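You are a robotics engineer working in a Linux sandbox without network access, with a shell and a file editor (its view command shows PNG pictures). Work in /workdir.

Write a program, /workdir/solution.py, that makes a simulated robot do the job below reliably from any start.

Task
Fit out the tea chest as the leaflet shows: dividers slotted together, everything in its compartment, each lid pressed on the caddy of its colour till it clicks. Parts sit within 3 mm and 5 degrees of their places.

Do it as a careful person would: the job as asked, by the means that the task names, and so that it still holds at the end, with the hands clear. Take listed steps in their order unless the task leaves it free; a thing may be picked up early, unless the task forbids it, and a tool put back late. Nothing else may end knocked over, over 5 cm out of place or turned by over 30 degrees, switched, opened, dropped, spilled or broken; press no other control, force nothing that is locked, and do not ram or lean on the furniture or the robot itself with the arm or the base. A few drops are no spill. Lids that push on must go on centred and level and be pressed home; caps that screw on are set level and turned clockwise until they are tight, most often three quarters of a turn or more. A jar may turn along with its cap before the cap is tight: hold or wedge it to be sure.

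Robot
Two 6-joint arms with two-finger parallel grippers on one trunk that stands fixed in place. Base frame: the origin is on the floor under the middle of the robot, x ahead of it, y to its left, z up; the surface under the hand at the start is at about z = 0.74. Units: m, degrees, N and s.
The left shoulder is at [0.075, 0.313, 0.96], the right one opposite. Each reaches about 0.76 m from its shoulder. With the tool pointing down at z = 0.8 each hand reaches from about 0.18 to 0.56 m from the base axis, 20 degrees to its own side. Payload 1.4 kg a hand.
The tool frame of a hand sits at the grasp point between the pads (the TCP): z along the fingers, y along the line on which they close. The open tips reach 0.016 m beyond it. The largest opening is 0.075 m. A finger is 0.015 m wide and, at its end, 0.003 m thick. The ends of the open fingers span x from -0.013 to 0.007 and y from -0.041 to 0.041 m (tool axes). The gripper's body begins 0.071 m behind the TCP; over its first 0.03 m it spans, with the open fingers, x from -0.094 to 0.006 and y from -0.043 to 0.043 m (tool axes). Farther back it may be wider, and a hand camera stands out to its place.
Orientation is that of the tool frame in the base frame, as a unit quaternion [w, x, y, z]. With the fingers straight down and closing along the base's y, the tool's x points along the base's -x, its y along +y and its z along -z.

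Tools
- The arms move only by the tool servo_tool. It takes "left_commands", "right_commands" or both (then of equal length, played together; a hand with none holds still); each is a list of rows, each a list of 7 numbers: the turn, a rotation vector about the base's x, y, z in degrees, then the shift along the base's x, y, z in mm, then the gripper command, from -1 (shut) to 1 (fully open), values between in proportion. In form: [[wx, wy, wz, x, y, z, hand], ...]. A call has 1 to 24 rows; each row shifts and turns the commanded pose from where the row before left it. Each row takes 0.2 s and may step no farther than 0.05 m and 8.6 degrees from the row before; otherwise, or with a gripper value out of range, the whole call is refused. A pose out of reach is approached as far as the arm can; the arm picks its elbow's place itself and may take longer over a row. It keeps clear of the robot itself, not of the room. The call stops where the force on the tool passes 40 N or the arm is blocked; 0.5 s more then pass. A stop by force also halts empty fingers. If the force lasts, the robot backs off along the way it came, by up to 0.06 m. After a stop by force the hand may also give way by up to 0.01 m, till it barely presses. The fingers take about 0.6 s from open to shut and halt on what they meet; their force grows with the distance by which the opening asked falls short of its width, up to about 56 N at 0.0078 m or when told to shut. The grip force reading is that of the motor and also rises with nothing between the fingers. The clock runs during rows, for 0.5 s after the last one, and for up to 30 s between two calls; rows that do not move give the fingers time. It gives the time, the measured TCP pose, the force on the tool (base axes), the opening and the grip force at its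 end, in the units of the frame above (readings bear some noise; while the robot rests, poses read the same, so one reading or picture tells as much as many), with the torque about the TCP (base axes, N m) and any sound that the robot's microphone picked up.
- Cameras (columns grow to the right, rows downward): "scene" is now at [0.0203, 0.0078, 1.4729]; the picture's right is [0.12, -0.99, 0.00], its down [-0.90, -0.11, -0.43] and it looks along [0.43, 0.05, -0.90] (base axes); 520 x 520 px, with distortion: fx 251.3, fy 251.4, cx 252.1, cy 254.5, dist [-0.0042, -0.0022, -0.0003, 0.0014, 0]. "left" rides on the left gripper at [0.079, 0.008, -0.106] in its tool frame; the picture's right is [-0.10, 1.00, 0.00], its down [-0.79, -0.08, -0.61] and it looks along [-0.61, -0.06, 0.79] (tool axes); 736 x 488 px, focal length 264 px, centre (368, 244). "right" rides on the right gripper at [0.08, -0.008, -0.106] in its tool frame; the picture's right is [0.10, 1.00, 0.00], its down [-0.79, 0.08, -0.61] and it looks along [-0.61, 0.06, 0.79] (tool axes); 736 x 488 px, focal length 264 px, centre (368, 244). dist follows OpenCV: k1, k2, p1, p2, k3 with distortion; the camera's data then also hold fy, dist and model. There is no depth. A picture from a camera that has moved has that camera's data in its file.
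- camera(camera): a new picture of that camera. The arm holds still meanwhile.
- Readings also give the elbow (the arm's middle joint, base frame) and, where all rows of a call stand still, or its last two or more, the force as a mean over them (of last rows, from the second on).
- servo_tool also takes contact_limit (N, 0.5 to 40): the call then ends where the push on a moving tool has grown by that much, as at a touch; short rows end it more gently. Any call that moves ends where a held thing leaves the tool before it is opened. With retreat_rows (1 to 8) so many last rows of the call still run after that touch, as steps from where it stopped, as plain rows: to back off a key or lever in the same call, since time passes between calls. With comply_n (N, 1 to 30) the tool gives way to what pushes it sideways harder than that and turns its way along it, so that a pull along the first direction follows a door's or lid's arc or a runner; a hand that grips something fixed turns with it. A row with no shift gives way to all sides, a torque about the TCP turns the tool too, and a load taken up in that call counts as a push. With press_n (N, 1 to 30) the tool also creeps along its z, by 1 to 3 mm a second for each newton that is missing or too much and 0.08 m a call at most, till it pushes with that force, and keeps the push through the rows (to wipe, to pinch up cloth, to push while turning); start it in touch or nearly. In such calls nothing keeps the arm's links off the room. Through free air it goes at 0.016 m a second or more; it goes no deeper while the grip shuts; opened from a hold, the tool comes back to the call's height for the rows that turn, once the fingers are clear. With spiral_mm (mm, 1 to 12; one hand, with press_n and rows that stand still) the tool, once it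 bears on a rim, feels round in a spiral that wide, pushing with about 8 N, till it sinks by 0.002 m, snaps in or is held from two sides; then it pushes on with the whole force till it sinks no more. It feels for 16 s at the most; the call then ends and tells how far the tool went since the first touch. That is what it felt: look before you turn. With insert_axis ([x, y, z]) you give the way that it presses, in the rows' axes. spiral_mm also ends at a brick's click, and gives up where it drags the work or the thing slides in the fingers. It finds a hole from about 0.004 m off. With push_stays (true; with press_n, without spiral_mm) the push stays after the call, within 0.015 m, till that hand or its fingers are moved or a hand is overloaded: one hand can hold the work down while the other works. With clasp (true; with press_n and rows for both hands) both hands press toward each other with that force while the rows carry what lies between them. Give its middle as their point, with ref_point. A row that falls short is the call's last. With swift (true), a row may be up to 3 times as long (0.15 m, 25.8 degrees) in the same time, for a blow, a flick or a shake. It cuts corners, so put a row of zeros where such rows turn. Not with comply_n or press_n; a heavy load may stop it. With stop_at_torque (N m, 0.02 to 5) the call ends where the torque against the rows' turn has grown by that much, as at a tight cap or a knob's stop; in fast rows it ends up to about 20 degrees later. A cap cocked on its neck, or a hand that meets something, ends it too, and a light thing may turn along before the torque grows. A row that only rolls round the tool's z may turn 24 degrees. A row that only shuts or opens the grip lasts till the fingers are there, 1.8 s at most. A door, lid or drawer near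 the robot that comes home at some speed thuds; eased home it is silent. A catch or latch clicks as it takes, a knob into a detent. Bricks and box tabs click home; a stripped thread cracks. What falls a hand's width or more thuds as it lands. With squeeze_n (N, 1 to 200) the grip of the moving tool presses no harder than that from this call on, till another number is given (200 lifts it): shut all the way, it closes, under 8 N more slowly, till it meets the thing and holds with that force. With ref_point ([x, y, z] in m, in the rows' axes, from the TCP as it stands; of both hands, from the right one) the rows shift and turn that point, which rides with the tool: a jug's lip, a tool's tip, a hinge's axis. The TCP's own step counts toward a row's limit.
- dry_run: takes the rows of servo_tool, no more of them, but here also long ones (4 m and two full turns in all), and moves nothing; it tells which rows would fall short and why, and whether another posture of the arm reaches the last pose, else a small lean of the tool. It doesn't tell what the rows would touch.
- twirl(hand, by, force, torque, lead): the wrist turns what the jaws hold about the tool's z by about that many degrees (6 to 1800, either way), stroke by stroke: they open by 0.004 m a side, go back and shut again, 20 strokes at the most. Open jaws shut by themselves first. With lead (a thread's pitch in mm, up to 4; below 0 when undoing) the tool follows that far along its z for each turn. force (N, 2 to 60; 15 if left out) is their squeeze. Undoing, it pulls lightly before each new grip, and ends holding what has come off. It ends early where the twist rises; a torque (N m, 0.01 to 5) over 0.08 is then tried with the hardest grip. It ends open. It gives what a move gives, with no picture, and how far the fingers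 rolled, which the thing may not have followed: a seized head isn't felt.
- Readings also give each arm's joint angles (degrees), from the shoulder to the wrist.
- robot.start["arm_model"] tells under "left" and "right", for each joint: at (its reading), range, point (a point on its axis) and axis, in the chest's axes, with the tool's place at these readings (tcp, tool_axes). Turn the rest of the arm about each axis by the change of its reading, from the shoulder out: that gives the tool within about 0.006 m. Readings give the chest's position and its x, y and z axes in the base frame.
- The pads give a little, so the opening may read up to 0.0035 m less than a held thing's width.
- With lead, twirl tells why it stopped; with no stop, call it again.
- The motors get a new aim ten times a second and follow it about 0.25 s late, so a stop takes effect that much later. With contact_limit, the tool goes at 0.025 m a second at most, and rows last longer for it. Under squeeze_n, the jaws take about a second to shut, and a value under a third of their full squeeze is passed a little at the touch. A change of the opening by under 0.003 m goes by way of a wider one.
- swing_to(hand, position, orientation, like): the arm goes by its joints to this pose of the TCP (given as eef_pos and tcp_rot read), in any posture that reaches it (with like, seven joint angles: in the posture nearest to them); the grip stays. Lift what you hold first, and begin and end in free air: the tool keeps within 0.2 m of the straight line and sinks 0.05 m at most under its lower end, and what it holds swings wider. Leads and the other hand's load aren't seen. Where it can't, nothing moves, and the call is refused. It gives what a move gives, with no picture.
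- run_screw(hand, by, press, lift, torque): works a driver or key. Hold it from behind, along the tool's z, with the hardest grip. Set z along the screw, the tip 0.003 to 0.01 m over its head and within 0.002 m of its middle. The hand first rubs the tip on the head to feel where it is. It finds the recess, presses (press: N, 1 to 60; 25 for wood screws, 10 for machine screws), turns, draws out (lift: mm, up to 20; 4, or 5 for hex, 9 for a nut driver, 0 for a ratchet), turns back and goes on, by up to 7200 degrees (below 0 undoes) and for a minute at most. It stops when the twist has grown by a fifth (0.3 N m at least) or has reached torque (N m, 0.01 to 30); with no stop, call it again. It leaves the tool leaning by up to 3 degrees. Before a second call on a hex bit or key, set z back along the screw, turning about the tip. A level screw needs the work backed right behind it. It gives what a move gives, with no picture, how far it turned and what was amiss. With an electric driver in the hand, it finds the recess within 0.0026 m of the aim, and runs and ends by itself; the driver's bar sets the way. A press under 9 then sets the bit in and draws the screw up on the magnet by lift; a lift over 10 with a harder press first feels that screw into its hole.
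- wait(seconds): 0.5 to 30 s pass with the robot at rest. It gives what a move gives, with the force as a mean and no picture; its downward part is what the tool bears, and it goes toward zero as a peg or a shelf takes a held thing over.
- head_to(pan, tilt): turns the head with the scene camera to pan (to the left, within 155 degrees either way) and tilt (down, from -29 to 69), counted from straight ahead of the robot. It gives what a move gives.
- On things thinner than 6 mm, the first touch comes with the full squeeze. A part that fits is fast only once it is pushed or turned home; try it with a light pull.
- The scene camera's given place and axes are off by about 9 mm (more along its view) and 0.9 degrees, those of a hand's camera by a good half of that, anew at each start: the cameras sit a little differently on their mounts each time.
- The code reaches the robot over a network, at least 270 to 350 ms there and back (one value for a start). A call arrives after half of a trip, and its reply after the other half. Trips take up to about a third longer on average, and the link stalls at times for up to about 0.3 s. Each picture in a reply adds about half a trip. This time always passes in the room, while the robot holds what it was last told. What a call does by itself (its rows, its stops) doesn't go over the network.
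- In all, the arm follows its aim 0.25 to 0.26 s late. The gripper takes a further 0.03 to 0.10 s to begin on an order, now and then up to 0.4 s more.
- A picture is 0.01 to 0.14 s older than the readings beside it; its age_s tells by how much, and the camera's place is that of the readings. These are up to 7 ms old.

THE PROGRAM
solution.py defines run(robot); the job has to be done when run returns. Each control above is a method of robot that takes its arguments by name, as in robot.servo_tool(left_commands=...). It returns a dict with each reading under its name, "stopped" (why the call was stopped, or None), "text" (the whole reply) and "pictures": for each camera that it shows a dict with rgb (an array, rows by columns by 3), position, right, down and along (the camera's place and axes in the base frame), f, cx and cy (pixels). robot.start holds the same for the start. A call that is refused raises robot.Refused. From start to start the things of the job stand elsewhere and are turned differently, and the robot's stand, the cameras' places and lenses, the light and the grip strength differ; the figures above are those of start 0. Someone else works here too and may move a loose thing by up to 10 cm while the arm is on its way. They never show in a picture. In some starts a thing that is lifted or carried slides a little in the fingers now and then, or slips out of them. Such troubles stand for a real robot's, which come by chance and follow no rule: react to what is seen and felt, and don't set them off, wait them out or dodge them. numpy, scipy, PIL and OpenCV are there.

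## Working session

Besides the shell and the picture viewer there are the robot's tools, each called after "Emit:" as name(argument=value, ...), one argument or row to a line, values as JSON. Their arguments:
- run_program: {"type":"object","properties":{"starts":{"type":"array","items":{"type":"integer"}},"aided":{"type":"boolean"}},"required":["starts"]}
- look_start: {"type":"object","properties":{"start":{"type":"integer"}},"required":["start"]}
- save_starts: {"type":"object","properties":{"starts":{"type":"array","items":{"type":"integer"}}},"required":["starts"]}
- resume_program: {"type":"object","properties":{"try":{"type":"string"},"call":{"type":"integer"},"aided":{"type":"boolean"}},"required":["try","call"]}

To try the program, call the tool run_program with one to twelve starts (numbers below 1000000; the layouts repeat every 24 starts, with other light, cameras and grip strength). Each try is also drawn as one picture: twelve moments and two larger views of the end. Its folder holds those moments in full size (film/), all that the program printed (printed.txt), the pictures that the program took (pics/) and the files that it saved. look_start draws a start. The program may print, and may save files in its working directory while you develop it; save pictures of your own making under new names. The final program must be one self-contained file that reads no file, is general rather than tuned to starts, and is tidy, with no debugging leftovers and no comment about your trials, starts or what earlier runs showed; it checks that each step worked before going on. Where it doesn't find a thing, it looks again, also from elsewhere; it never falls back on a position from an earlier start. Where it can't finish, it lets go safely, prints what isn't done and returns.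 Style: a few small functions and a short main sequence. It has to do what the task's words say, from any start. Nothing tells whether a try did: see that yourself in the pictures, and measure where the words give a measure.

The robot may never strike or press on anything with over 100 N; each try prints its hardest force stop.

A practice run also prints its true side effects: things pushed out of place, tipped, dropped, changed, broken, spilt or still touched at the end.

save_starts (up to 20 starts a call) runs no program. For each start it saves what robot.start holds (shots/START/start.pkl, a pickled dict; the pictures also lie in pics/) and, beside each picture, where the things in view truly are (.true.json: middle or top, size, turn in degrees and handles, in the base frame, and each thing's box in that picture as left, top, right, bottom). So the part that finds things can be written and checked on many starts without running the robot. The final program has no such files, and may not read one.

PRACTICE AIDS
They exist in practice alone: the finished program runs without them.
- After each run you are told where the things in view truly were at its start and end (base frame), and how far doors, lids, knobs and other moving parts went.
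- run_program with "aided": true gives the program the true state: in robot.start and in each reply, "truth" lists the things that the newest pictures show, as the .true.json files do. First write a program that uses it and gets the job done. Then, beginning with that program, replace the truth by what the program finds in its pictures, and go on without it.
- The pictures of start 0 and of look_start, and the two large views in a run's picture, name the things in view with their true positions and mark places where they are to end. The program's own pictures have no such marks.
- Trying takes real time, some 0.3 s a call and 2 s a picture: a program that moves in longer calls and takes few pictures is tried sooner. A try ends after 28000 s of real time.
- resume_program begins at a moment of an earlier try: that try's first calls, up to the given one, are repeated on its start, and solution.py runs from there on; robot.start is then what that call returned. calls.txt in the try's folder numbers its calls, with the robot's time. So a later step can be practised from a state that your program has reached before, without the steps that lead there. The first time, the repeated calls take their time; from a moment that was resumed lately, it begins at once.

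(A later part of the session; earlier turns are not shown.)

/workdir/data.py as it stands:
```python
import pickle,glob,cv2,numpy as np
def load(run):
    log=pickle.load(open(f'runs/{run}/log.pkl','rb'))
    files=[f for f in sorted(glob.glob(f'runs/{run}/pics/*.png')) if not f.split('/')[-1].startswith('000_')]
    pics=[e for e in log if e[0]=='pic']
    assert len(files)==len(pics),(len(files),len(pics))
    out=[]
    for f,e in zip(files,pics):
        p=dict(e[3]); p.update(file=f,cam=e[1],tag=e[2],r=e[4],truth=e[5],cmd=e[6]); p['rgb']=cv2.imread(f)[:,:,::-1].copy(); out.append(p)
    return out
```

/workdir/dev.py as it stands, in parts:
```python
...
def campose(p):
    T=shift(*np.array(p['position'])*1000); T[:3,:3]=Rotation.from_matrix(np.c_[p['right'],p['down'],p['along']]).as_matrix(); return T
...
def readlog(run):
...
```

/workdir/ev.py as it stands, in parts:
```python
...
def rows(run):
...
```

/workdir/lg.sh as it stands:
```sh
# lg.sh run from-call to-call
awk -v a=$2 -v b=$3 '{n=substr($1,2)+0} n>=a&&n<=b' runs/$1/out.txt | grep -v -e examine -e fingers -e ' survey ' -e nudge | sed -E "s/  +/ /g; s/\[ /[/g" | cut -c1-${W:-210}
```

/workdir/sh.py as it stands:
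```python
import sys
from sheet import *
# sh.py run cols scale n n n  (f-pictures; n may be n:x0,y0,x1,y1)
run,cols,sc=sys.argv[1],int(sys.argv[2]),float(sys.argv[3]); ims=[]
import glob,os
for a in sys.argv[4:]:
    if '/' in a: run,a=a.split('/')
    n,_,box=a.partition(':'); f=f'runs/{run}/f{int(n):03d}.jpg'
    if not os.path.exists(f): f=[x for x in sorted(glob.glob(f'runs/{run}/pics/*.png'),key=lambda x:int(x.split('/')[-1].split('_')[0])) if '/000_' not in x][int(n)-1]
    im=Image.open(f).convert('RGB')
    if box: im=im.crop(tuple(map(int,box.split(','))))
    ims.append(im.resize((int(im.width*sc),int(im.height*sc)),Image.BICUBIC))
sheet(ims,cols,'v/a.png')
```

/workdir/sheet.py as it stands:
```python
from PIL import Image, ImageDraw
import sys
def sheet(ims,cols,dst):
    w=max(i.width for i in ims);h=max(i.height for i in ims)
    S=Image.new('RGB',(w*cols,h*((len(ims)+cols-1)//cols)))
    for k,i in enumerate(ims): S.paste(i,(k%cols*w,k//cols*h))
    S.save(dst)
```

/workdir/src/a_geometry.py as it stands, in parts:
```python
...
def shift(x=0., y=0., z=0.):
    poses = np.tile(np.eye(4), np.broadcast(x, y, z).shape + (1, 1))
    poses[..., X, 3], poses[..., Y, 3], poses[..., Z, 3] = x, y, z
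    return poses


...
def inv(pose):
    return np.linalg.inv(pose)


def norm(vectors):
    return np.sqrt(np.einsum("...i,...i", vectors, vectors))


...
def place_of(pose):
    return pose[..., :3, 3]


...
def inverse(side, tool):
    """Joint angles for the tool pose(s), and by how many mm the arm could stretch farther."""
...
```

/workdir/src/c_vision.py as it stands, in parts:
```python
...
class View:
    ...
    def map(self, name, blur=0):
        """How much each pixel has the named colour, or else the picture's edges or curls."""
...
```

View /workdir/v/a.png

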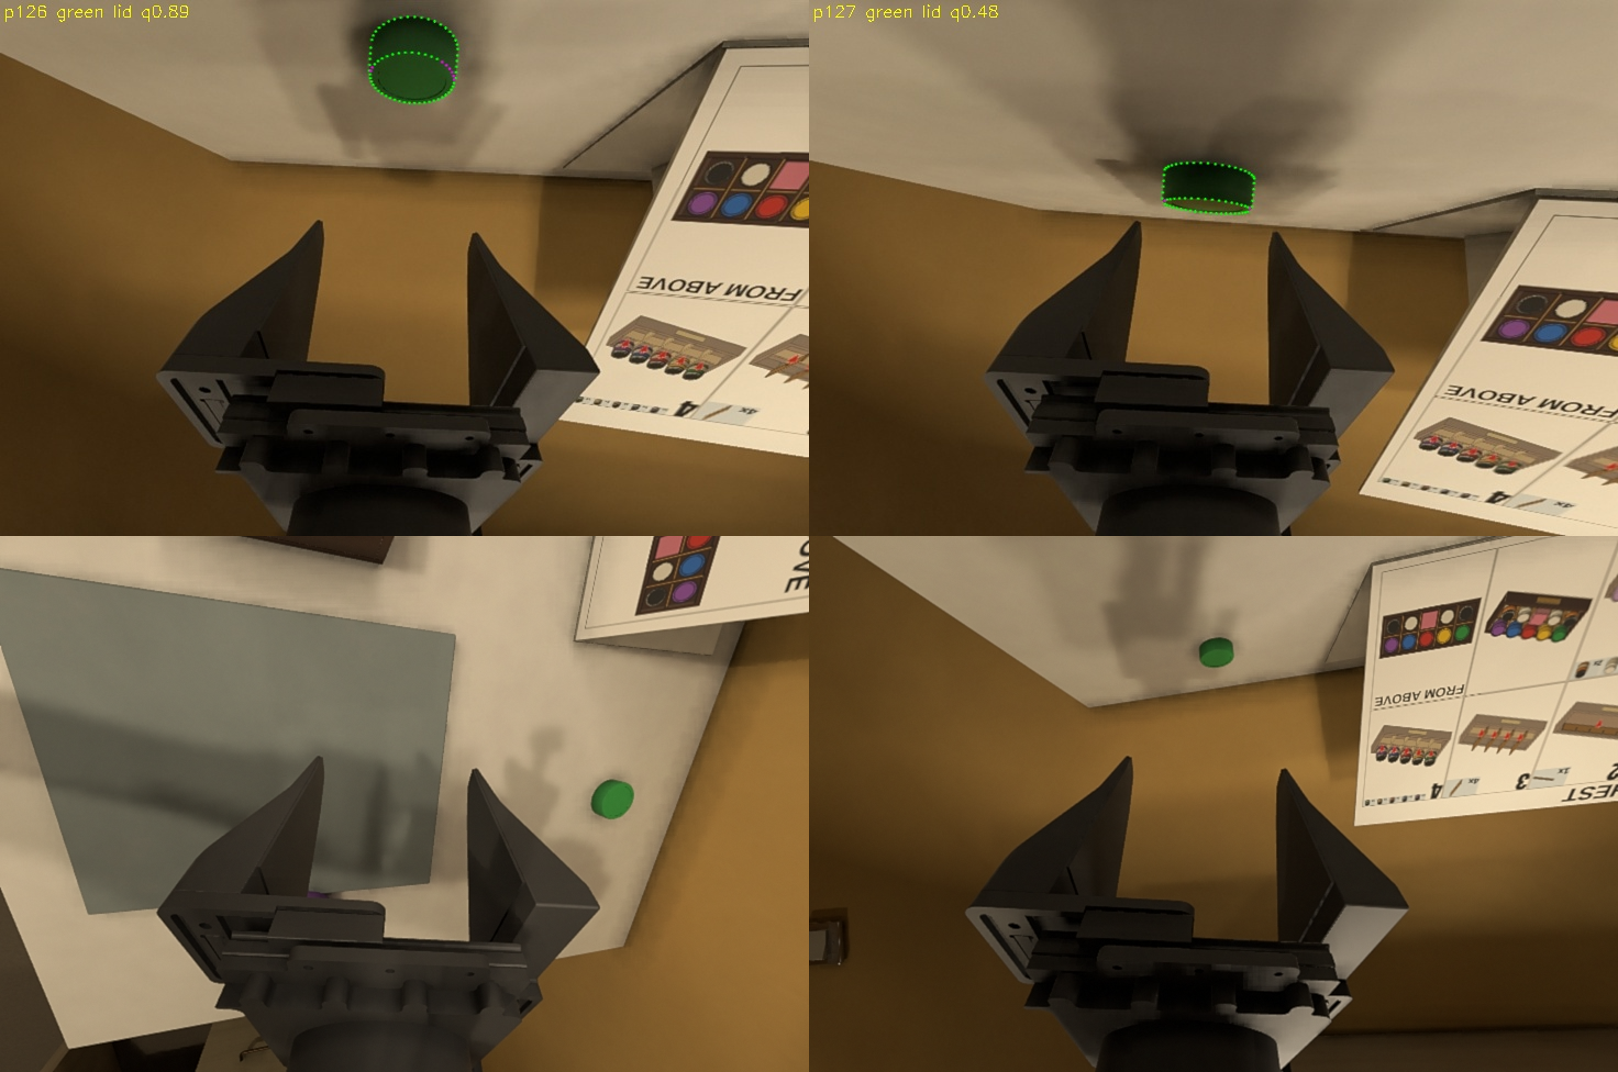

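View /workdir/runs/015_start52/pics/000_scene.png

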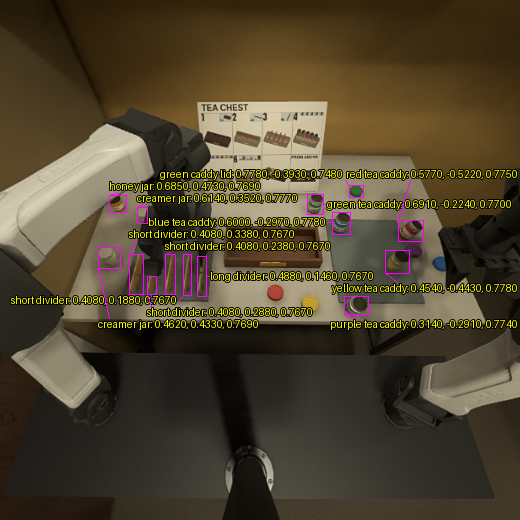

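```bash
cd /workdir && for r in 67 31 50 47 57 63; do echo == $r; grep -e SETBACK -e TEXT runs/014_start$r/out.txt | grep -v -e snap -e 'joints allow' -e 'out of reach' -e 'not to be seen' | cut -c1-260 | head -24; done
```

```text
== 67
[315 p125 t510] TEXT stopped in row 1 (right hand): the force on the tool passed its limit at 40 N (the readings are from after the stop); the commanded pose is now the measured one
[315 p125 t510] SETBACK the right arm fell short: stopped in row 1 (right hand): the force on the tool passed its limit at 40 N (the readings are from after the stop); the commanded pose is now the measured one
[336 p131 t542] SETBACK something holds the right hand up
[344 p133 t552] SETBACK something holds the right hand up
[697 p209 t1064] TEXT stopped in row 1 (right hand): the force on the tool passed its limit at 40 N (the readings are from after the stop); the commanded pose is now the measured one
[697 p209 t1064] SETBACK the right arm fell short: stopped in row 1 (right hand): the force on the tool passed its limit at 40 N (the readings are from after the stop); the commanded pose is now the measured one
[724 p215 t1104] TEXT stopped in row 1 (right hand): the force on the tool passed its limit at 40 N (the readings are from after the stop); the commanded pose is now the measured one
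[724 p215 t1104] SETBACK the right arm fell short: stopped in row 1 (right hand): the force on the tool passed its limit at 40 N (the readings are from after the stop); the commanded pose is now the measured one
[859 p241 t1316] SETBACK the chest is not where it was
[863 p243 t1329] SETBACK the pink carton is not where it was
[1075 p291 t1727] SETBACK something holds the right hand up
[1268 p336 t2057] SETBACK the chest is not where it was
== 31
[293 p106 t491] SETBACK something holds the left hand up
[396 p130 t658] TEXT heard: thud stopped in row 10 (right hand): the held thing left the tool; the commanded pose is now the measured one
[396 p130 t658] SETBACK the red caddy has slipped out
[714 p198 t1161] SETBACK the blue lid has not clicked
[1090 p274 t1787] TEXT stopped in row 9 (right hand): the held thing left the tool; the commanded pose is now the measured one
[1090 p274 t1787] SETBACK the white jar has slipped out
== 50
[95 p42 t208] SETBACK the wood long divider does not go down
[458 p159 t894] SETBACK something holds the right hand up
[466 p161 t905] SETBACK something holds the right hand up
[474 p163 t915] SETBACK something holds the right hand up
[482 p165 t926] SETBACK something holds the right hand up
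[490 p167 t936] SETBACK something holds the right hand up
[772 p227 t1384] SETBACK the right arm did not get where it was sent
[1395 p441 t2821] SETBACK something holds the right hand up
[1403 p443 t2832] SETBACK something holds the right hand up
[1411 p445 t2842] SETBACK something holds the right hand up
[1543 p501 t3197] SETBACK something holds the right hand up
[1561 p505 t3232] SETBACK something holds the right hand up
[1569 p507 t3243] SETBACK something holds the right hand up
== 47
[625 p174 t1046] SETBACK the amber jar is not where it was
== 57
[131 p51 t256] SETBACK the wood long divider does not find its grooves
[874 p236 t1437] SETBACK the pink carton is not where it was
== 63
[169 p72 t335] SETBACK the wood short divider does not find its grooves
[228 p97 t407] SETBACK the wood short divider does not find its grooves
[788 p234 t1376] SETBACK the white jar is not where it was
```

```bash
cd /workdir && f(){ awk -v a=$2 -v b=$3 '{n=substr($1,2)+0} n>=a&&n<=b' runs/$1/out.txt | grep -v -e examine -e fingers -e ' survey ' -e 'joints allow' | sed -E "s/  +/ /g; s/\[ /[/g" | cut -c1-200; }; f 014_start67 300 345 | grep -v TRUTH; echo; f 014_start67 691 700 | grep -v TRUTH; echo;  f 014_start67 718 726 | grep -v TRUTH
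```

```text
[300 p121 t480] chest right [-1.58 0.42 -0.14 0.09 -0.09 0.07] q 0.91 shown 0.99 [0.33 0.32 0.33 0.11 0.12 0.11]
[300 p121 t480] seated [0.25 -0.01 -0.29 0. 0.15 0.02] [-0.14 -0.43] 0.75 0.52
[300 p121 t480] DONE wood short divider at y = 84 mm 1 0.00
[300 p121 t480] PLAN green caddy at y = 112 mm right 6.06
[302 p121 t488] move left 24 miss [-0.1 0.61 1.73 0.13 -0.43 0.57] F [1. -0.7 2. ]
[303 p121 t491] move right 13 miss [-1.6 -0.56 0.74 0.13 0.14 0.18] F [-2.6 1.9 -1.3]
[304 p122 t491] sight green caddy [-1.89 -0.42 -0.96 -0.21 -0.49 4.18] q 0.85 0.81 shown 1.00 [0.33 0.37 0.44 0.31 0.56 2.72]
[304 p122 t491] take green caddy right 6.06 tilt 18.06 30.00 at [407.84 -572.41 746.2 13.04 -3.03 27.55]
[305 p122 t493] move right 2 miss [0.17 0.48 -1.04 0. -0.22 -0.23] F [-0.3 -0.2 1.3]
[306 p123 t493] sight green caddy [0.15 0.91 0.37 -0.03 -0.75 2.88] q 0.89 0.82 shown 1.00 [0.38 0.33 0.43 0.62 0.29 3.06]
[307 p123 t496] move right 5 miss [-1.59 -2.16 -1.12 -0.09 0.02 0.09] F [1.1 -0.4 1. ]
[308 p123 t497] nudge [-1.14 -0.72 -1.62 -0.12 0.03 0.19]
[309 p123 t499] gripped green caddy 44.60 [-0.77 -0.22 -1.87 0.22 0.37 0.25]
[309 p123 t499] destination True [587.71 -4.08 748.08 0.05 -0.12 46.41] tilt 29.75 margin 17.33
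[311 p123 t506] move right 27 miss [-1.14 0. -9.97 -0.91 1.12 -0.24] F [-1.1 -0.2 -0.6]
[312 p124 t506] chest right [7.48 0.92 1.15 0.2 0.23 -0.06] q 0.97 shown 0.34 [0.37 0.35 0.43 0.17 0.14 0.13]
[312 p124 t506] load green caddy [0.72 -0.17 -0.19 -0.85 0.05 0.46] q 0.92 0.84 shown 0.99 [0.33 0.32 0.37 0.33 0.19 0.54]
[313 p124 t508] move right 3 miss [5.28 0.71 12.41 1.02 -1.86 0.17] F [-1.8 -0.7 1.1]
[314 p125 t508] chest right [5.69 1.47 2.24 0.06 0.21 -0.14] q 0.94 shown 0.34 [0.35 0.34 0.37 0.14 0.13 0.12]
[314 p125 t508] load green caddy [-0.03 -0.21 0.04 -0.89 0.07 0.48] q 0.93 0.72 shown 0.99 [0.34 0.32 0.38 0.33 0.19 0.54]
[315 p125 t510] TEXT stopped in row 1 (right hand): the force on the tool passed its limit at 40 N (the readings are from after the stop); the commanded pose is now the measured one
[315 p125 t510] SETBACK the right arm fell short: stopped in row 1 (right hand): the force on the tool passed its limit at 40 N (the readings are from after the stop); the commanded pose is now the me
[316 p125 t512] move right 6 miss [-2.12 -0.79 2.51 -0.07 0.16 0.02] F [7.3 4.4 0.6]
[316 p125 t512] destination True [601.3 -1.74 750.26 0.14 0.17 43.12] tilt 29.65 margin 4.86
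[317 p125 t515] move right 3 miss [1.57 2.7 1.7 0.61 -0.59 0.15] F [-12.2 -6.4 -2.7]
[318 p126 t515] chest right [-8.35 -0.79 -0.57 0.39 0.17 0.44] q 0.94 shown 0.31 [0.38 0.35 0.45 0.18 0.16 0.13]
[318 p126 t515] load green caddy [-0.1 -0.13 0.17 -0.84 0.01 0.45] q 0.85 0.83 shown 0.99 [0.34 0.32 0.38 0.33 0.19 0.54]
[319 p126 t518] move right 4 miss [0.98 1.35 1.55 -0.04 -0.33 0.3 ] F [-14.5 -8.3 -1.8]
[320 p127 t518] chest right [2.45 1.26 -0.45 0.35 0.04 0.03] q 0.91 shown 0.34 [0.36 0.33 0.38 0.14 0.14 0.12]
[320 p127 t518] load green caddy [0.13 -0.17 -0.18 -0.87 0.09 0.48] q 0.90 0.77 shown 0.99 [0.33 0.32 0.37 0.33 0.19 0.54]
[321 p127 t519] nudge [0.1 0.48 -1.24 -0.07 0.04 0.12]
[322 p127 t521] lean right 5 miss [-2.84 -2.81 -6.04 -0.23 1.14 -0.56] F [8.2 4.9 -0.6] [-0.05, 0.06, 0.0]
[323 p127 t523] move right 3 miss [-2.72 -2.21 -4.26 -0.12 0.8 -0.44] F [6.1 4.6 1.1]
[324 p128 t523] chest right [-3.2 -2.67 -1.46 0.36 -0.18 -0.15] q 0.81 shown 0.37 [0.34 0.33 0.34 0.12 0.12 0.11]
[324 p128 t523] load green caddy [-0.22 -0.22 0.25 -0.82 -0.43 0.46] q 0.87 0.70 shown 0.57 [0.4 0.33 0.46 0.37 0.26 0.55]
[325 p128 t525] nudge [0.31 0.86 -2.43 -0.11 0.34 -0.38]
[326 p128 t526] nudge [-0.88 -0.51 -2.56 -0.07 0.06 -0.01]
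[327 p128 t527] nudge [-0.08 -0.38 0.72 0.04 0.11 0.02]
[327 p128 t527] release [-0.37 -0.11 3.71 0.1 0.06 0.02]
[329 p128 t530] move right 5 miss [4.09 0.63 8.3 0.66 -1.3 0.22] F [-5.4 -3.8 0.4]
[330 p129 t530] chest right [1.87 -0.34 -1.6 0.45 0.06 -0.06] q 0.90 shown 0.32 [0.37 0.34 0.4 0.15 0.15 0.13]
[330 p129 t530] standing green caddy [28.52 113.99 7.91 -0.04 0.06 43.57] q 0.88 0.71 shown 0.66
[330 p129 t530] DONE green caddy at y = 112 mm 2 2.06
[330 p129 t530] PLAN yellow caddy at y = 56 mm right 14.77
[331 p129 t537] move right 22 miss [-3.19 -0.96 -7.47 0.59 1. -0.18] F [3.1 -1.2 -0.2]
[332 p130 t537] sight yellow caddy [3.68 -4.45 -2.11 -0.13 0.47 1.78] q 0.82 0.73 shown 0.99 [0.37 0.34 0.33 0.18 0.18 2.09]
[332 p130 t537] take yellow caddy right 14.90 tilt 59.40 60.00 at [705.68 -613.07 740.81 0.03 0.69 1.09]
[333 p130 t539] move right 2 miss [3.68 1.37 -4.39 -0.32 -0.04 0.25] F [16. -8. -2.1]
[334 p131 t539] sight yellow caddy [-1.86 3.19 0.39 -0.11 -0.13 2.45] q 0.78 0.69 shown 0.91 [0.41 0.32 0.34 0.19 0.3 2.49]
[336 p131 t542] nudge [2.8 1.87 23.76 -0.38 -1.73 -1.19]
[336 p131 t542] SETBACK something holds the right hand up
[337 p131 t543] move right 2 miss [-0.23 0.23 5.88 -0.25 -0.36 0.04] F [-0.1 -0.3 -1.4]
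[337 p131 t543] PLAN yellow caddy at y = 56 mm right 15.83
[338 p131 t546] move right 6 miss [-1.01 -0.24 3.34 0.06 -0.22 -0.22] F [-3.2 2.2 0.2]
[339 p132 t546] sight yellow caddy [-1.05 -3.01 -1.38 -0.11 -0.21 1.98] q 0.90 0.68 shown 0.80 [0.39 0.34 0.34 0.16 0.17 1.61]
[339 p132 t546] take yellow caddy right 15.87 tilt 59.73 60.00 at [702.77 -612.89 739.82 -0.32 0.27 -27.3 ]
[340 p132 t549] move right 4 miss [0.65 0.87 -2.16 0.18 0.02 0.22] F [2.2 -1.6 0.6]
[341 p133 t549] sight yellow caddy [-1.97 3.37 -0.27 0.16 0.25 1.45] q 0.77 0.50 shown 0.92 [0.41 0.33 0.32 0.18 0.19 1.89]
[342 p133 t550] nudge [-2.44 0.61 -13.1 0.55 0.96 -0.74]
[344 p133 t552] nudge [-1.65 -0.13 -6.11 0.31 0.47 -0.08]
[344 p133 t552] SETBACK something holds the right hand up
[345 p133 t554] move right 5 miss [0.23 2.19 0.34 0.28 0.39 0.01] F [5. -2.5 -2.3]
[345 p133 t554] PLAN yellow caddy at y = 56 mm right 16.68

[691 p207 t1054] move right 5 miss [-0.28 1.61 -2.95 -0.09 0.32 0.35] F [3. 0.2 -0.7]
[692 p208 t1054] chest right [-2.24 2.05 -0.36 0.34 -0.19 0.04] q 0.91 shown 0.40 [0.33 0.37 0.35 0.12 0.19 0.11]
[692 p208 t1054] standing red closed caddy [30.01 4.46 7.82 -0.01 0.09 79.35] q 0.80 0.69 shown 0.56
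[692 p208 t1054] take red closed caddy right 6.74 tilt 29.90 30.00 at [591.73 -112.96 747.59 0.15 -0.3 79.32]
[693 p208 t1060] move right 21 miss [3.17 -0.8 0.72 -0.2 -0.28 -0.38] F [-11.4 -6.2 -1.3]
[694 p209 t1060] chest right [9.87 2.65 0.48 -0.49 -0.33 -0.11] q 0.79 shown 0.39 [0.33 0.34 0.36 0.12 0.14 0.11]
[694 p209 t1060] standing red closed caddy [30.58 2.65 7.93 0.02 0.06 -44.29] q 0.78 0.70 shown 0.50
[695 p209 t1061] nudge [-6.07 -2.36 2.41 0.35 -0.36 0.09]
[696 p209 t1062] nudge [-6.36 -2.59 -0.75 -0.06 -0.09 0.09]
[697 p209 t1064] TEXT stopped in row 1 (right hand): the force on the tool passed its limit at 40 N (the readings are from after the stop); the commanded pose is now the measured one
[697 p209 t1064] SETBACK the right arm fell short: stopped in row 1 (right hand): the force on the tool passed its limit at 40 N (the readings are from after the stop); the commanded pose is now the m
[698 p209 t1065] move right 3 miss [4.35 3.88 11.83 0.64 -1.79 0.22] F [9.7 4.7 2.3]
[698 p209 t1065] PLAN red closed caddy at y = 0 mm right 7.82
[699 p209 t1071] move right 19 miss [2.98 0.87 3.02 0.67 0.29 0.15] F [8. 2.7 0.1]
[700 p210 t1071] chest right [-7.85 -3.98 -0.69 0.43 -0.02 0. ] q 0.90 shown 0.43 [0.34 0.37 0.36 0.12 0.2 0.11]
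[700 p210 t1071] standing red closed caddy [30.14 4.46 7.93 -0.09 0.05 -42.08] q 0.78 0.72 shown 0.62
[700 p210 t1071] take red closed caddy right 8.02 tilt 25.29 25.00 at [593.91 -114.35 747.27 0.33 0.19 -42.22]

[719 p213 t1099] move right 25 miss [-3.55 -0.73 -13.65 0.1 -0.05 -0.17] F [3.6 1.4 1.3]
[720 p214 t1099] chest right [4.7 2.61 0.72 0.32 -0.76 -0.19] q 0.85 shown 0.36 [0.34 0.33 0.35 0.15 0.27 0.12]
[720 p214 t1099] standing red closed caddy [25.29 -2.1 8.02 0.04 0.03 56.31] q 0.70 0.57 shown 0.83
[720 p214 t1099] take red closed caddy right 9.11 tilt 10.42 10.00 at [592.51 -119.16 749.06 -0.03 -0.83 56.04]
[721 p214 t1101] move right 1 miss [3.04 1.92 14.45 0.42 -1.63 0.22] F [-16.6 -4.4 -1.9]
[722 p215 t1101] chest right [12.87 4.77 10.72 0.62 -0.47 0.33] q 0.82 shown 0.33 [0.36 0.33 0.36 0.18 0.4 0.12]
[722 p215 t1101] standing red closed caddy [23.25 -2.77 8.05 0.01 -0. -93.97] q 0.63 0.47 shown 0.80
[723 p215 t1103] nudge [0.13 -0.26 -4.43 0.32 -2.35 -0.09]
[724 p215 t1104] TEXT stopped in row 1 (right hand): the force on the tool passed its limit at 40 N (the readings are from after the stop); the commanded pose is now the measured one
[724 p215 t1104] SETBACK the right arm fell short: stopped in row 1 (right hand): the force on the tool passed its limit at 40 N (the readings are from after the stop); the commanded pose is now the m
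[725 p215 t1106] move right 2 miss [-4.02 -2.09 1.36 -0.21 1.06 -0.3 ] F [13. 2.8 1.4]
[725 p215 t1106] PLAN red closed caddy at y = 0 mm right 10.35
[726 p215 t1113] move right 23 miss [-2.12 0.02 -6.95 -0.14 0.48 0.07] F [-3. -0.2 -0.2]
```

```bash
cd /workdir && cat > tp.py <<'E'
from dev import *
def tool(r,h):
    w,x,y,z=r[h+'_tcp_rot']; P=shift(*np.multiply(r[h+'_eef_pos'],1000)); P[:3,:3]=Rotation.from_quat([x,y,z,w]).as_matrix(); return P
L=readlog(sys.argv[1]); h=sys.argv[2]; s=1 if h=='left' else -1
M=inv(tool(L[0][2],h))@campose(L[0][2]['pictures'][h])
for a,b in zip(map(int,sys.argv[3::2]),map(int,sys.argv[4::2])):
  for i in range(a,b):
    n,k,r=L[i]
    if n=='camera':
        if k['camera']!=h: continue
        p=r['pictures'][h]; T=campose(p)@inv(M); print(i,'   cam',place_of(T),inverse(s,T)[0],'age',p['age_s'])
    else:
        T=tool(r,h); q,sl=inverse(s,T); rows=np.array(k.get(h+'_commands',[[0]*7])); print(i,'servo ',place_of(T),q,'slack %.1f'%sl,r[h+'_force'],len(rows),'cmd',rows[:,3:6].sum(0),'t',r['clock'])
  print()
E
python3 tp.py 014_start67 right 309 331 691 701 718 726
```

```text
309 servo  [ 406.6 -594.9  809.7] [-41.98  36.99  96.12  24.06  91.67  23.44] slack 127.6 [-0.3, 0.1, 0.9] 2 cmd [0. 0. 0.] t 499.0
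310 servo  [601.6 -67.  902.8] [ 21.75  58.73  38.02  50.59  81.12 -13.2 ] slack 11.5 [9.5, 2.8, 0.2] 24 cmd [194.48 527.42  94.66] t 504.7
311 servo  [578.6  -1.7 892.2] [ 28.42  63.04  32.14  52.37  80.21 -17.09] slack 6.6 [-1.1, -0.2, -0.6] 4 cmd [-21.78  66.78  -1.61] t 506.4
312    cam [578.07  -1.76 892.11] [ 28.44  62.92  32.36  52.34  80.23 -17.07] age 0.042
313 servo  [602.    4.9 878.5] [ 27.98  68.11  26.78  49.06  80.18 -17.95] slack 3.3 [-1.8, -0.7, 1.1] 4 cmd [ 22.49   3.19 -26.05] t 508.7
314    cam [593.2    0.34 859.11] [ 27.97  68.37  29.45  49.22  80.16 -17.84] age 0.035
315 servo  [592.8   1.9 856.7] [ 28.09  69.34  28.    49.95  80.06 -17.78] slack 4.0 [-0.6, -0.7, -1.2] 1 cmd [3.13 2.15 2.84] t 510.6
316 servo  [574.8  -7.7 905.6] [ 28.08  60.15  34.67  52.69  80.03 -17.79] slack 8.6 [7.3, 4.4, 0.6] 7 cmd [-18.98 -10.03  49.65] t 512.9
317 servo  [584.5  -1.7 905. ] [ 28.45  60.7   34.68  49.47  81.92 -14.62] slack 8.6 [-12.2, -6.4, -2.7] 4 cmd [ 9.77  7.64 -5.65] t 515.2
318    cam [583.79  -2.19 905.29] [ 28.44  60.24  35.5   49.12  81.9  -14.61] age 0.03
319 servo  [594.1   6.3 865.8] [ 28.69  66.55  32.13  46.54  81.84 -14.99] slack 6.6 [-14.5, -8.3, -1.8] 5 cmd [  7.98   7.57 -40.85] t 518.1
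320    cam [591.92   5.11 861.88] [ 28.68  66.47  32.93  46.49  81.83 -14.96] age 0.052
321 servo  [595.5   7.  860. ] [ 28.68  67.65  31.24  46.45  81.87 -14.86] slack 6.0 [11.3, 5.3, -0.5] 1 cmd [2.74 1.09 0.07] t 519.7
322 servo  [592.7   3.9 836.8] [ 28.48  67.14  37.13  42.05  81.75 -14.25] slack 10.7 [8.2, 4.9, -0.6] 6 cmd [ -0.09  -2.85 -16.73] t 521.7
323 servo  [592.8   4.7 819. ] [ 28.56  67.12  41.36  37.5   81.8  -14.32] slack 14.9 [6.1, 4.6, 1.1] 4 cmd [ -2.18   0.45 -27.62] t 523.3
324    cam [591.83   4.69 818.62] [ 28.61  66.86  41.93  37.26  81.86 -14.24] age 0.04
325 servo  [592.4   4.9 819.1] [ 28.71  66.67  42.28  36.85  82.24 -14.29] slack 15.9 [8.5, 3.8, 0.7] 1 cmd [ 0.23 -0.53  1.84] t 525.0
326 servo  [591.2   3.5 819. ] [ 28.64  65.54  44.6   35.44  82.11 -14.73] slack 18.6 [5.0, 2.9, -0.5] 1 cmd [-0.27 -0.73  1.45] t 526.0
327 servo  [592.    3.6 822.3] [ 28.57  65.7   43.54  36.33  81.96 -14.74] slack 17.3 [-3.5, -1.6, -1.2] 1 cmd [0.69 0.4  1.53] t 527.0
328 servo  [592.6   3.8 823.6] [ 28.53  65.53  43.69  36.12  81.81 -14.88] slack 17.5 [-4.3, -1.7, -0.6] 2 cmd [0. 0. 0.] t 528.4
329 servo  [596.5   4.1 873. ] [ 28.37  64.21  35.63  44.07  81.66 -15.23] slack 9.4 [-5.4, -3.8, 0.4] 6 cmd [ 0.98 -0.98 43.03] t 530.5
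330    cam [595.69   3.82 872.91] [ 28.4   63.87  36.27  43.83  81.76 -15.18] age 0.047

691 servo  [ 596.9 -112.2  858.4] [ 15.56  55.51  53.52  44.52  66.76 -45.32] slack 30.7 [3.0, 0.2, -0.7] 6 cmd [-4.78  7.1  -9.24] t 1054.1
692    cam [ 595.93 -112.46  858.5 ] [ 15.58  55.09  54.3   44.09  66.84 -45.26] age 0.025
693 servo  [ 594.8 -102.1  849.4] [ 24.2   67.92  30.04  64.77 116.54  64.55] slack 5.2 [-11.4, -6.2, -1.3] 22 cmd [ -3.39   8.8  -13.64] t 1060.0
694    cam [ 596.2  -101.84  852.18] [ 24.14  68.1   29.11  65.16 116.45  64.53] age 0.042
695 servo  [ 595.8 -101.9  852.1] [ 24.25  68.03  29.3   65.05 116.72  64.1 ] slack 4.7 [-4.9, -2.8, -0.3] 1 cmd [ 0.1   0.3  -1.52] t 1061.6
696 servo  [ 595.5 -102.1  848.8] [ 24.32  68.88  28.33  65.6  116.99  64.12] slack 4.2 [-10.4, -6.3, -1.6] 1 cmd [ 0.33  0.31 -1.47] t 1062.6
697 servo  [ 584.  -107.5  832.6] [ 24.27  70.57  27.97  68.15 116.91  64.17] slack 4.0 [-12.7, -6.5, -1.4] 1 cmd [0.56 0.46 0.03] t 1064.0
698 servo  [ 576.9 -107.6  870.5] [ 24.62  62.88  34.76  67.22 117.09  64.29] slack 8.6 [9.7, 4.7, 2.3] 4 cmd [-12.1   -2.34  29.61] t 1065.7
699 servo  [ 608.4 -108.1  864.9] [ 15.73  59.31  45.01  48.53  67.42 -43.33] slack 19.1 [8.0, 2.7, 0.1] 20 cmd [30.62 -2.28 -8.18] t 1071.7
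700    cam [ 607.42 -108.36  864.26] [ 15.75  59.03  45.66  48.25  67.45 -43.33] age 0.042

718 servo  [ 586.9 -118.8  846.4] [ 11.35  62.97  42.81  65.84  78.78 105.52] slack 16.5 [15.4, 2.7, 0.2] 24 cmd [-10.82  -5.24 -21.42] t 1098.6
719 servo  [ 585.5 -118.8  844.5] [ 11.39  63.35  42.4   66.39  78.83 105.43] slack 16.0 [3.6, 1.4, 1.3] 2 cmd [-0.  0.  0.] t 1099.8
720    cam [ 586.08 -119.98  844.21] [ 11.25  63.42  42.34  66.36  78.81 105.33] age 0.046
721 servo  [ 597.8 -114.1  866.1] [ 11.58  65.71  33.37  70.53  78.78 104.57] slack 7.5 [-16.6, -4.4, -1.9] 2 cmd [8.06 5.6  6.55] t 1101.8
722    cam [ 595.99 -115.98  863.85] [ 11.44  66.13  32.9   71.36  78.82 104.44] age 0.027
723 servo  [ 606.1 -112.5  857.4] [ 11.55  70.12  26.77  72.23  78.7  104.34] slack 3.3 [-13.7, -2.7, -0.7] 1 cmd [ 0.7   0.47 -1.71] t 1103.4
724 servo  [ 608.6 -111.4  846.8] [ 11.6   70.76  27.98  70.13  78.67 104.26] slack 4.0 [5.5, 0.5, -1.1] 1 cmd [-7.66 -2.39  2.22] t 1104.8
725 servo  [ 597.  -116.1  861.7] [ 11.36  65.61  34.52  69.84  78.67 104.32] slack 8.4 [13.0, 2.8, 1.4] 3 cmd [-6.6  -5.18 11.33] t 1106.2
```

```bash
cd /workdir && cat > tq.py <<'E'
from dev import *
def tool(r,h):
    w,x,y,z=r[h+'_tcp_rot']; P=shift(*np.multiply(r[h+'_eef_pos'],1000)); P[:3,:3]=Rotation.from_quat([x,y,z,w]).as_matrix(); return P
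A=[];B=[]
for run in sorted(glob.glob('runs/01[3-9]*')):
  if not os.path.exists(run+'/log.pkl'): continue
  L=readlog(run[5:])
  for h,s in(('left',1),('right',-1)):
    M=inv(tool(L[0][2],h))@campose(L[0][2]['pictures'][h]); last=None
    for i in range(1,len(L)):
        n,k,r=L[i]
        if n=='camera':
            if k['camera']==h and h+'_commands' in L[i-1][1]:
                T=campose(r['pictures'][h])@inv(M); A.append((inverse(s,T)[1],norm(place_of(T)-place_of(last)),run[5:]))
        elif h+'_commands' in k:
            T=tool(r,h); rows=np.array(k[h+'_commands'])
            if len(rows)==1 and last is not None and norm(rows[0,3:6])<6:
                e=place_of(T)-place_of(last)-rows[0,3:6]; B.append((inverse(s,T)[1],norm(e[:2]),abs(e[2]),norm(np.array(r[h+'_force']))))
            last=T
B=np.array(B); a=np.array([x[:2] for x in A])
for lo,hi in zip(e:=[0,4,6,9,12,16,20,30,45,70,300],e[1:]):
    k=(a[:,0]>=lo)&(a[:,0]<hi); m=(B[:,0]>=lo)&(B[:,0]<hi)
    print(lo,hi,k.sum(),'creep',np.percentile(a[k,1],[50,90,98]),'| nudge',m.sum(),'xy',np.percentile(B[m,1],[50,90]),'z',np.percentile(B[m,2],[50,90]),'F',np.percentile(B[m,3],[50,90]))
E
timeout 500 python3 tq.py
```

```text
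0 4 14 creep [1.03 2.7  8.92] | nudge 38 xy [1.64 9.39] z [ 2.37 14.02] F [ 9.92 14.37]
4 6 21 creep [ 0.9   2.18 14.32] | nudge 41 xy [1.38 2.78] z [1.77 5.87] F [10.31 15.76]
6 9 163 creep [0.84 1.7  3.13] | nudge 119 xy [1.41 3.36] z [2.27 6.  ] F [ 9.93 16.9 ]
9 12 243 creep [0.94 1.67 2.36] | nudge 193 xy [1.02 2.61] z [1.72 5.03] F [ 7.21 16.4 ]
12 16 333 creep [0.9  1.76 3.04] | nudge 331 xy [1.14 2.27] z [1.52 4.47] F [ 7.03 16.63]
16 20 384 creep [0.86 1.61 2.62] | nudge 510 xy [1.   2.18] z [1.54 4.23] F [ 6.39 16.19]
20 30 1017 creep [0.84 1.53 2.05] | nudge 1600 xy [0.98 2.08] z [1.43 4.25] F [ 5.63 15.1 ]
30 45 856 creep [0.87 1.63 2.06] | nudge 1246 xy [0.97 2.  ] z [1.18 3.39] F [ 4.82 13.77]
45 70 786 creep [0.87 1.58 2.23] | nudge 668 xy [0.95 2.09] z [1.09 2.97] F [ 4.11 12.05]
70 300 1712 creep [0.74 1.51 2.07] | nudge 1148 xy [0.95 2.  ] z [0.93 2.57] F [3.06 8.86]
```

```bash
cd /workdir && W=200 sh lg.sh 014_start67 850 866 | grep -v -e TRUTH -e allow; echo; W=200 sh lg.sh 014_start67 1262 1274 | grep -v -e TRUTH -e allow;  python3 sh.py 014_start67 2 1.1 240 241 335 336
```

```text
[850 p240 t1306] chest right [0.32 -1.58 -1.01 -0.45 0.04 -0.26] q 0.93 shown 0.27 [0.5 0.33 0.55 0.21 0.45 0.13]
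[850 p240 t1306] load purple closed caddy [1.61 -0.34 -0.72 0.66 -4.74 0.14] q 0.65 0.61 shown 1.00 [0.42 0.33 0.45 0.24 0.3 0.6 ]
[856 p240 t1313] release [0.21 0.75 2.08 0.1 -0.05 -0.04]
[858 p240 t1316] move right 4 miss [0.98 0.42 -3.8 -0.26 -0.02 -0.25] F [-1.4 -0.9 -0.9]
[859 p241 t1316] chest right [-2.17 6.23 -1.21 1.02 0.28 1.26] q 0.55 shown 0.33 [0.57 0.35 0.63 0.27 0.5 0.16]
[859 p241 t1316] chest right [-2.43 6.32 -1.49 0.95 0.39 1.36] q 0.56 shown 0.33 [0.58 0.35 0.64 0.27 0.5 0.17]
[859 p241 t1316] chest right [-2.56 6.29 -1.45 0.96 0.47 1.4 ] q 0.56 shown 0.33 [0.57 0.34 0.63 0.26 0.5 0.16]
[859 p241 t1316] SETBACK the chest is not where it was
[859 p241 t1316] DONE purple closed caddy at y = -112 mm 1 0.78
[860 p241 t1322] move right 19 miss [-5.87 0.36 -0.23 0.64 0.87 0.46] F [0.9 -0.5 1.1]
[861 p242 t1322] scene chest [558.86 -113.77 748.02 0.24 -1.05 0.7 ] 0.83
[861 p242 t1322] PLAN pink carton at y = 0 mm left 8.15
[862 p242 t1329] move left 18 miss [2.97 1.46 1.94 0.12 -0.28 -0.09] F [-14.1 2.6 -2.1]
[863 p243 t1329] sight pink carton [-6.94 -8.74 -2.32 -0.27 0.21 -0.24] q 0.14 0.00 shown 1.00 [0.51 0.97 1.68 0.39 0.41 1.11]
[863 p243 t1329] SETBACK the pink carton is not where it was
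[864 p243 t1334] move left 18 miss [-1.9 -0.63 -2.27 -0.05 0.06 0.23] F [0.8 0.6 1.3]
[865 p243 t1338] move left 15 miss [0.97 1.52 0.01 0.12 0.33 -0.17] F [-2.6 0.9 -1.5]

[1263 p334 t2050] release [0.04 0.32 3.7 0.15 -0.07 -0.11]
[1265 p334 t2053] move right 4 miss [-0.93 0.97 0.09 0.16 0.17 0.14] F [-7.7 -3. -0.8]
[1266 p335 t2053] chest right [4.37 0.6 -1.03 0.72 -0.08 -0.19] q 0.73 shown 0.30 [0.33 0.34 0.38 0.14 0.21 0.11]
[1266 p335 t2053] standing red closed caddy [25.34 1.51 8.13 -0.04 0.04 37.32] q 0.71 0.83 shown 0.55
[1266 p335 t2053] PLAN red closed caddy at y = 0 mm right 10.71
[1267 p335 t2057] move right 4 miss [-1.89 -1.22 -3.47 -0.18 1.13 -0.31] F [11.9 4. 1.1]
[1268 p336 t2057] chest right [-7.98 -3. -0.53 -0.17 -0.34 0.11] q 0.05 shown 0.23 [0.58 0.66 0.7 0.35 0.33 0.24]
[1268 p336 t2057] chest right [-26.49 -33.57 0.78 0.58 -0.17 -0.4 ] q 0.24 shown 0.13 [0.6 2.18 1.99 0.42 0.6 0.17]
[1268 p336 t2057] chest right [-26.78 -40.75 -0.26 0.03 0.1 -0.34] q 0.35 shown 0.13 [0.65 2.16 2.02 0.43 0.59 0.17]
[1268 p336 t2057] SETBACK the chest is not where it was
[1269 p336 t2063] move right 19 miss [2.24 -0.29 6.12 -0.34 -1.16 0.69] F [0.8 -0.1 0.4]
[1270 p337 t2063] scene chest [558.85 -113.78 747.91 0.31 -1.02 0.72] 0.82
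[1270 p337 t2063] PLAN red closed caddy at y = 0 mm right 10.36
[1271 p337 t2070] move right 19 miss [2.53 3.51 -1.52 0.03 -0.29 -0.52] F [-3. -1.8 -0.5]
[1272 p338 t2070] chest right [1.36 -3.3 -1.81 0.46 0.05 -0.46] q 0.82 shown 0.22 [0.34 0.41 0.43 0.14 0.14 0.11]
[1272 p338 t2070] standing red closed caddy [25.23 1.73 7.96 -0.03 0.07 35.57] q 0.72 0.86 shown 0.52
[1272 p338 t2070] take red closed caddy right 10.79 tilt 30.15 30.00 at [585.47 -115.28 746.14 0.43 -0.01 35.83]
[1273 p338 t2072] move right 1 miss [-2.2 -1.87 -3.27 -0.05 0.53 0.25] F [2.7 0.9 -1. ]
[1274 p339 t2072] chest right [1.46 -1.52 -0.99 0.54 0.01 -0.23] q 0.81 shown 0.28 [0.33 0.34 0.36 0.13 0.14 0.11]
[1274 p339 t2072] standing red closed caddy [25.33 1.46 8.27 -0.02 0.01 35.16] q 0.79 0.82 shown 0.49
```

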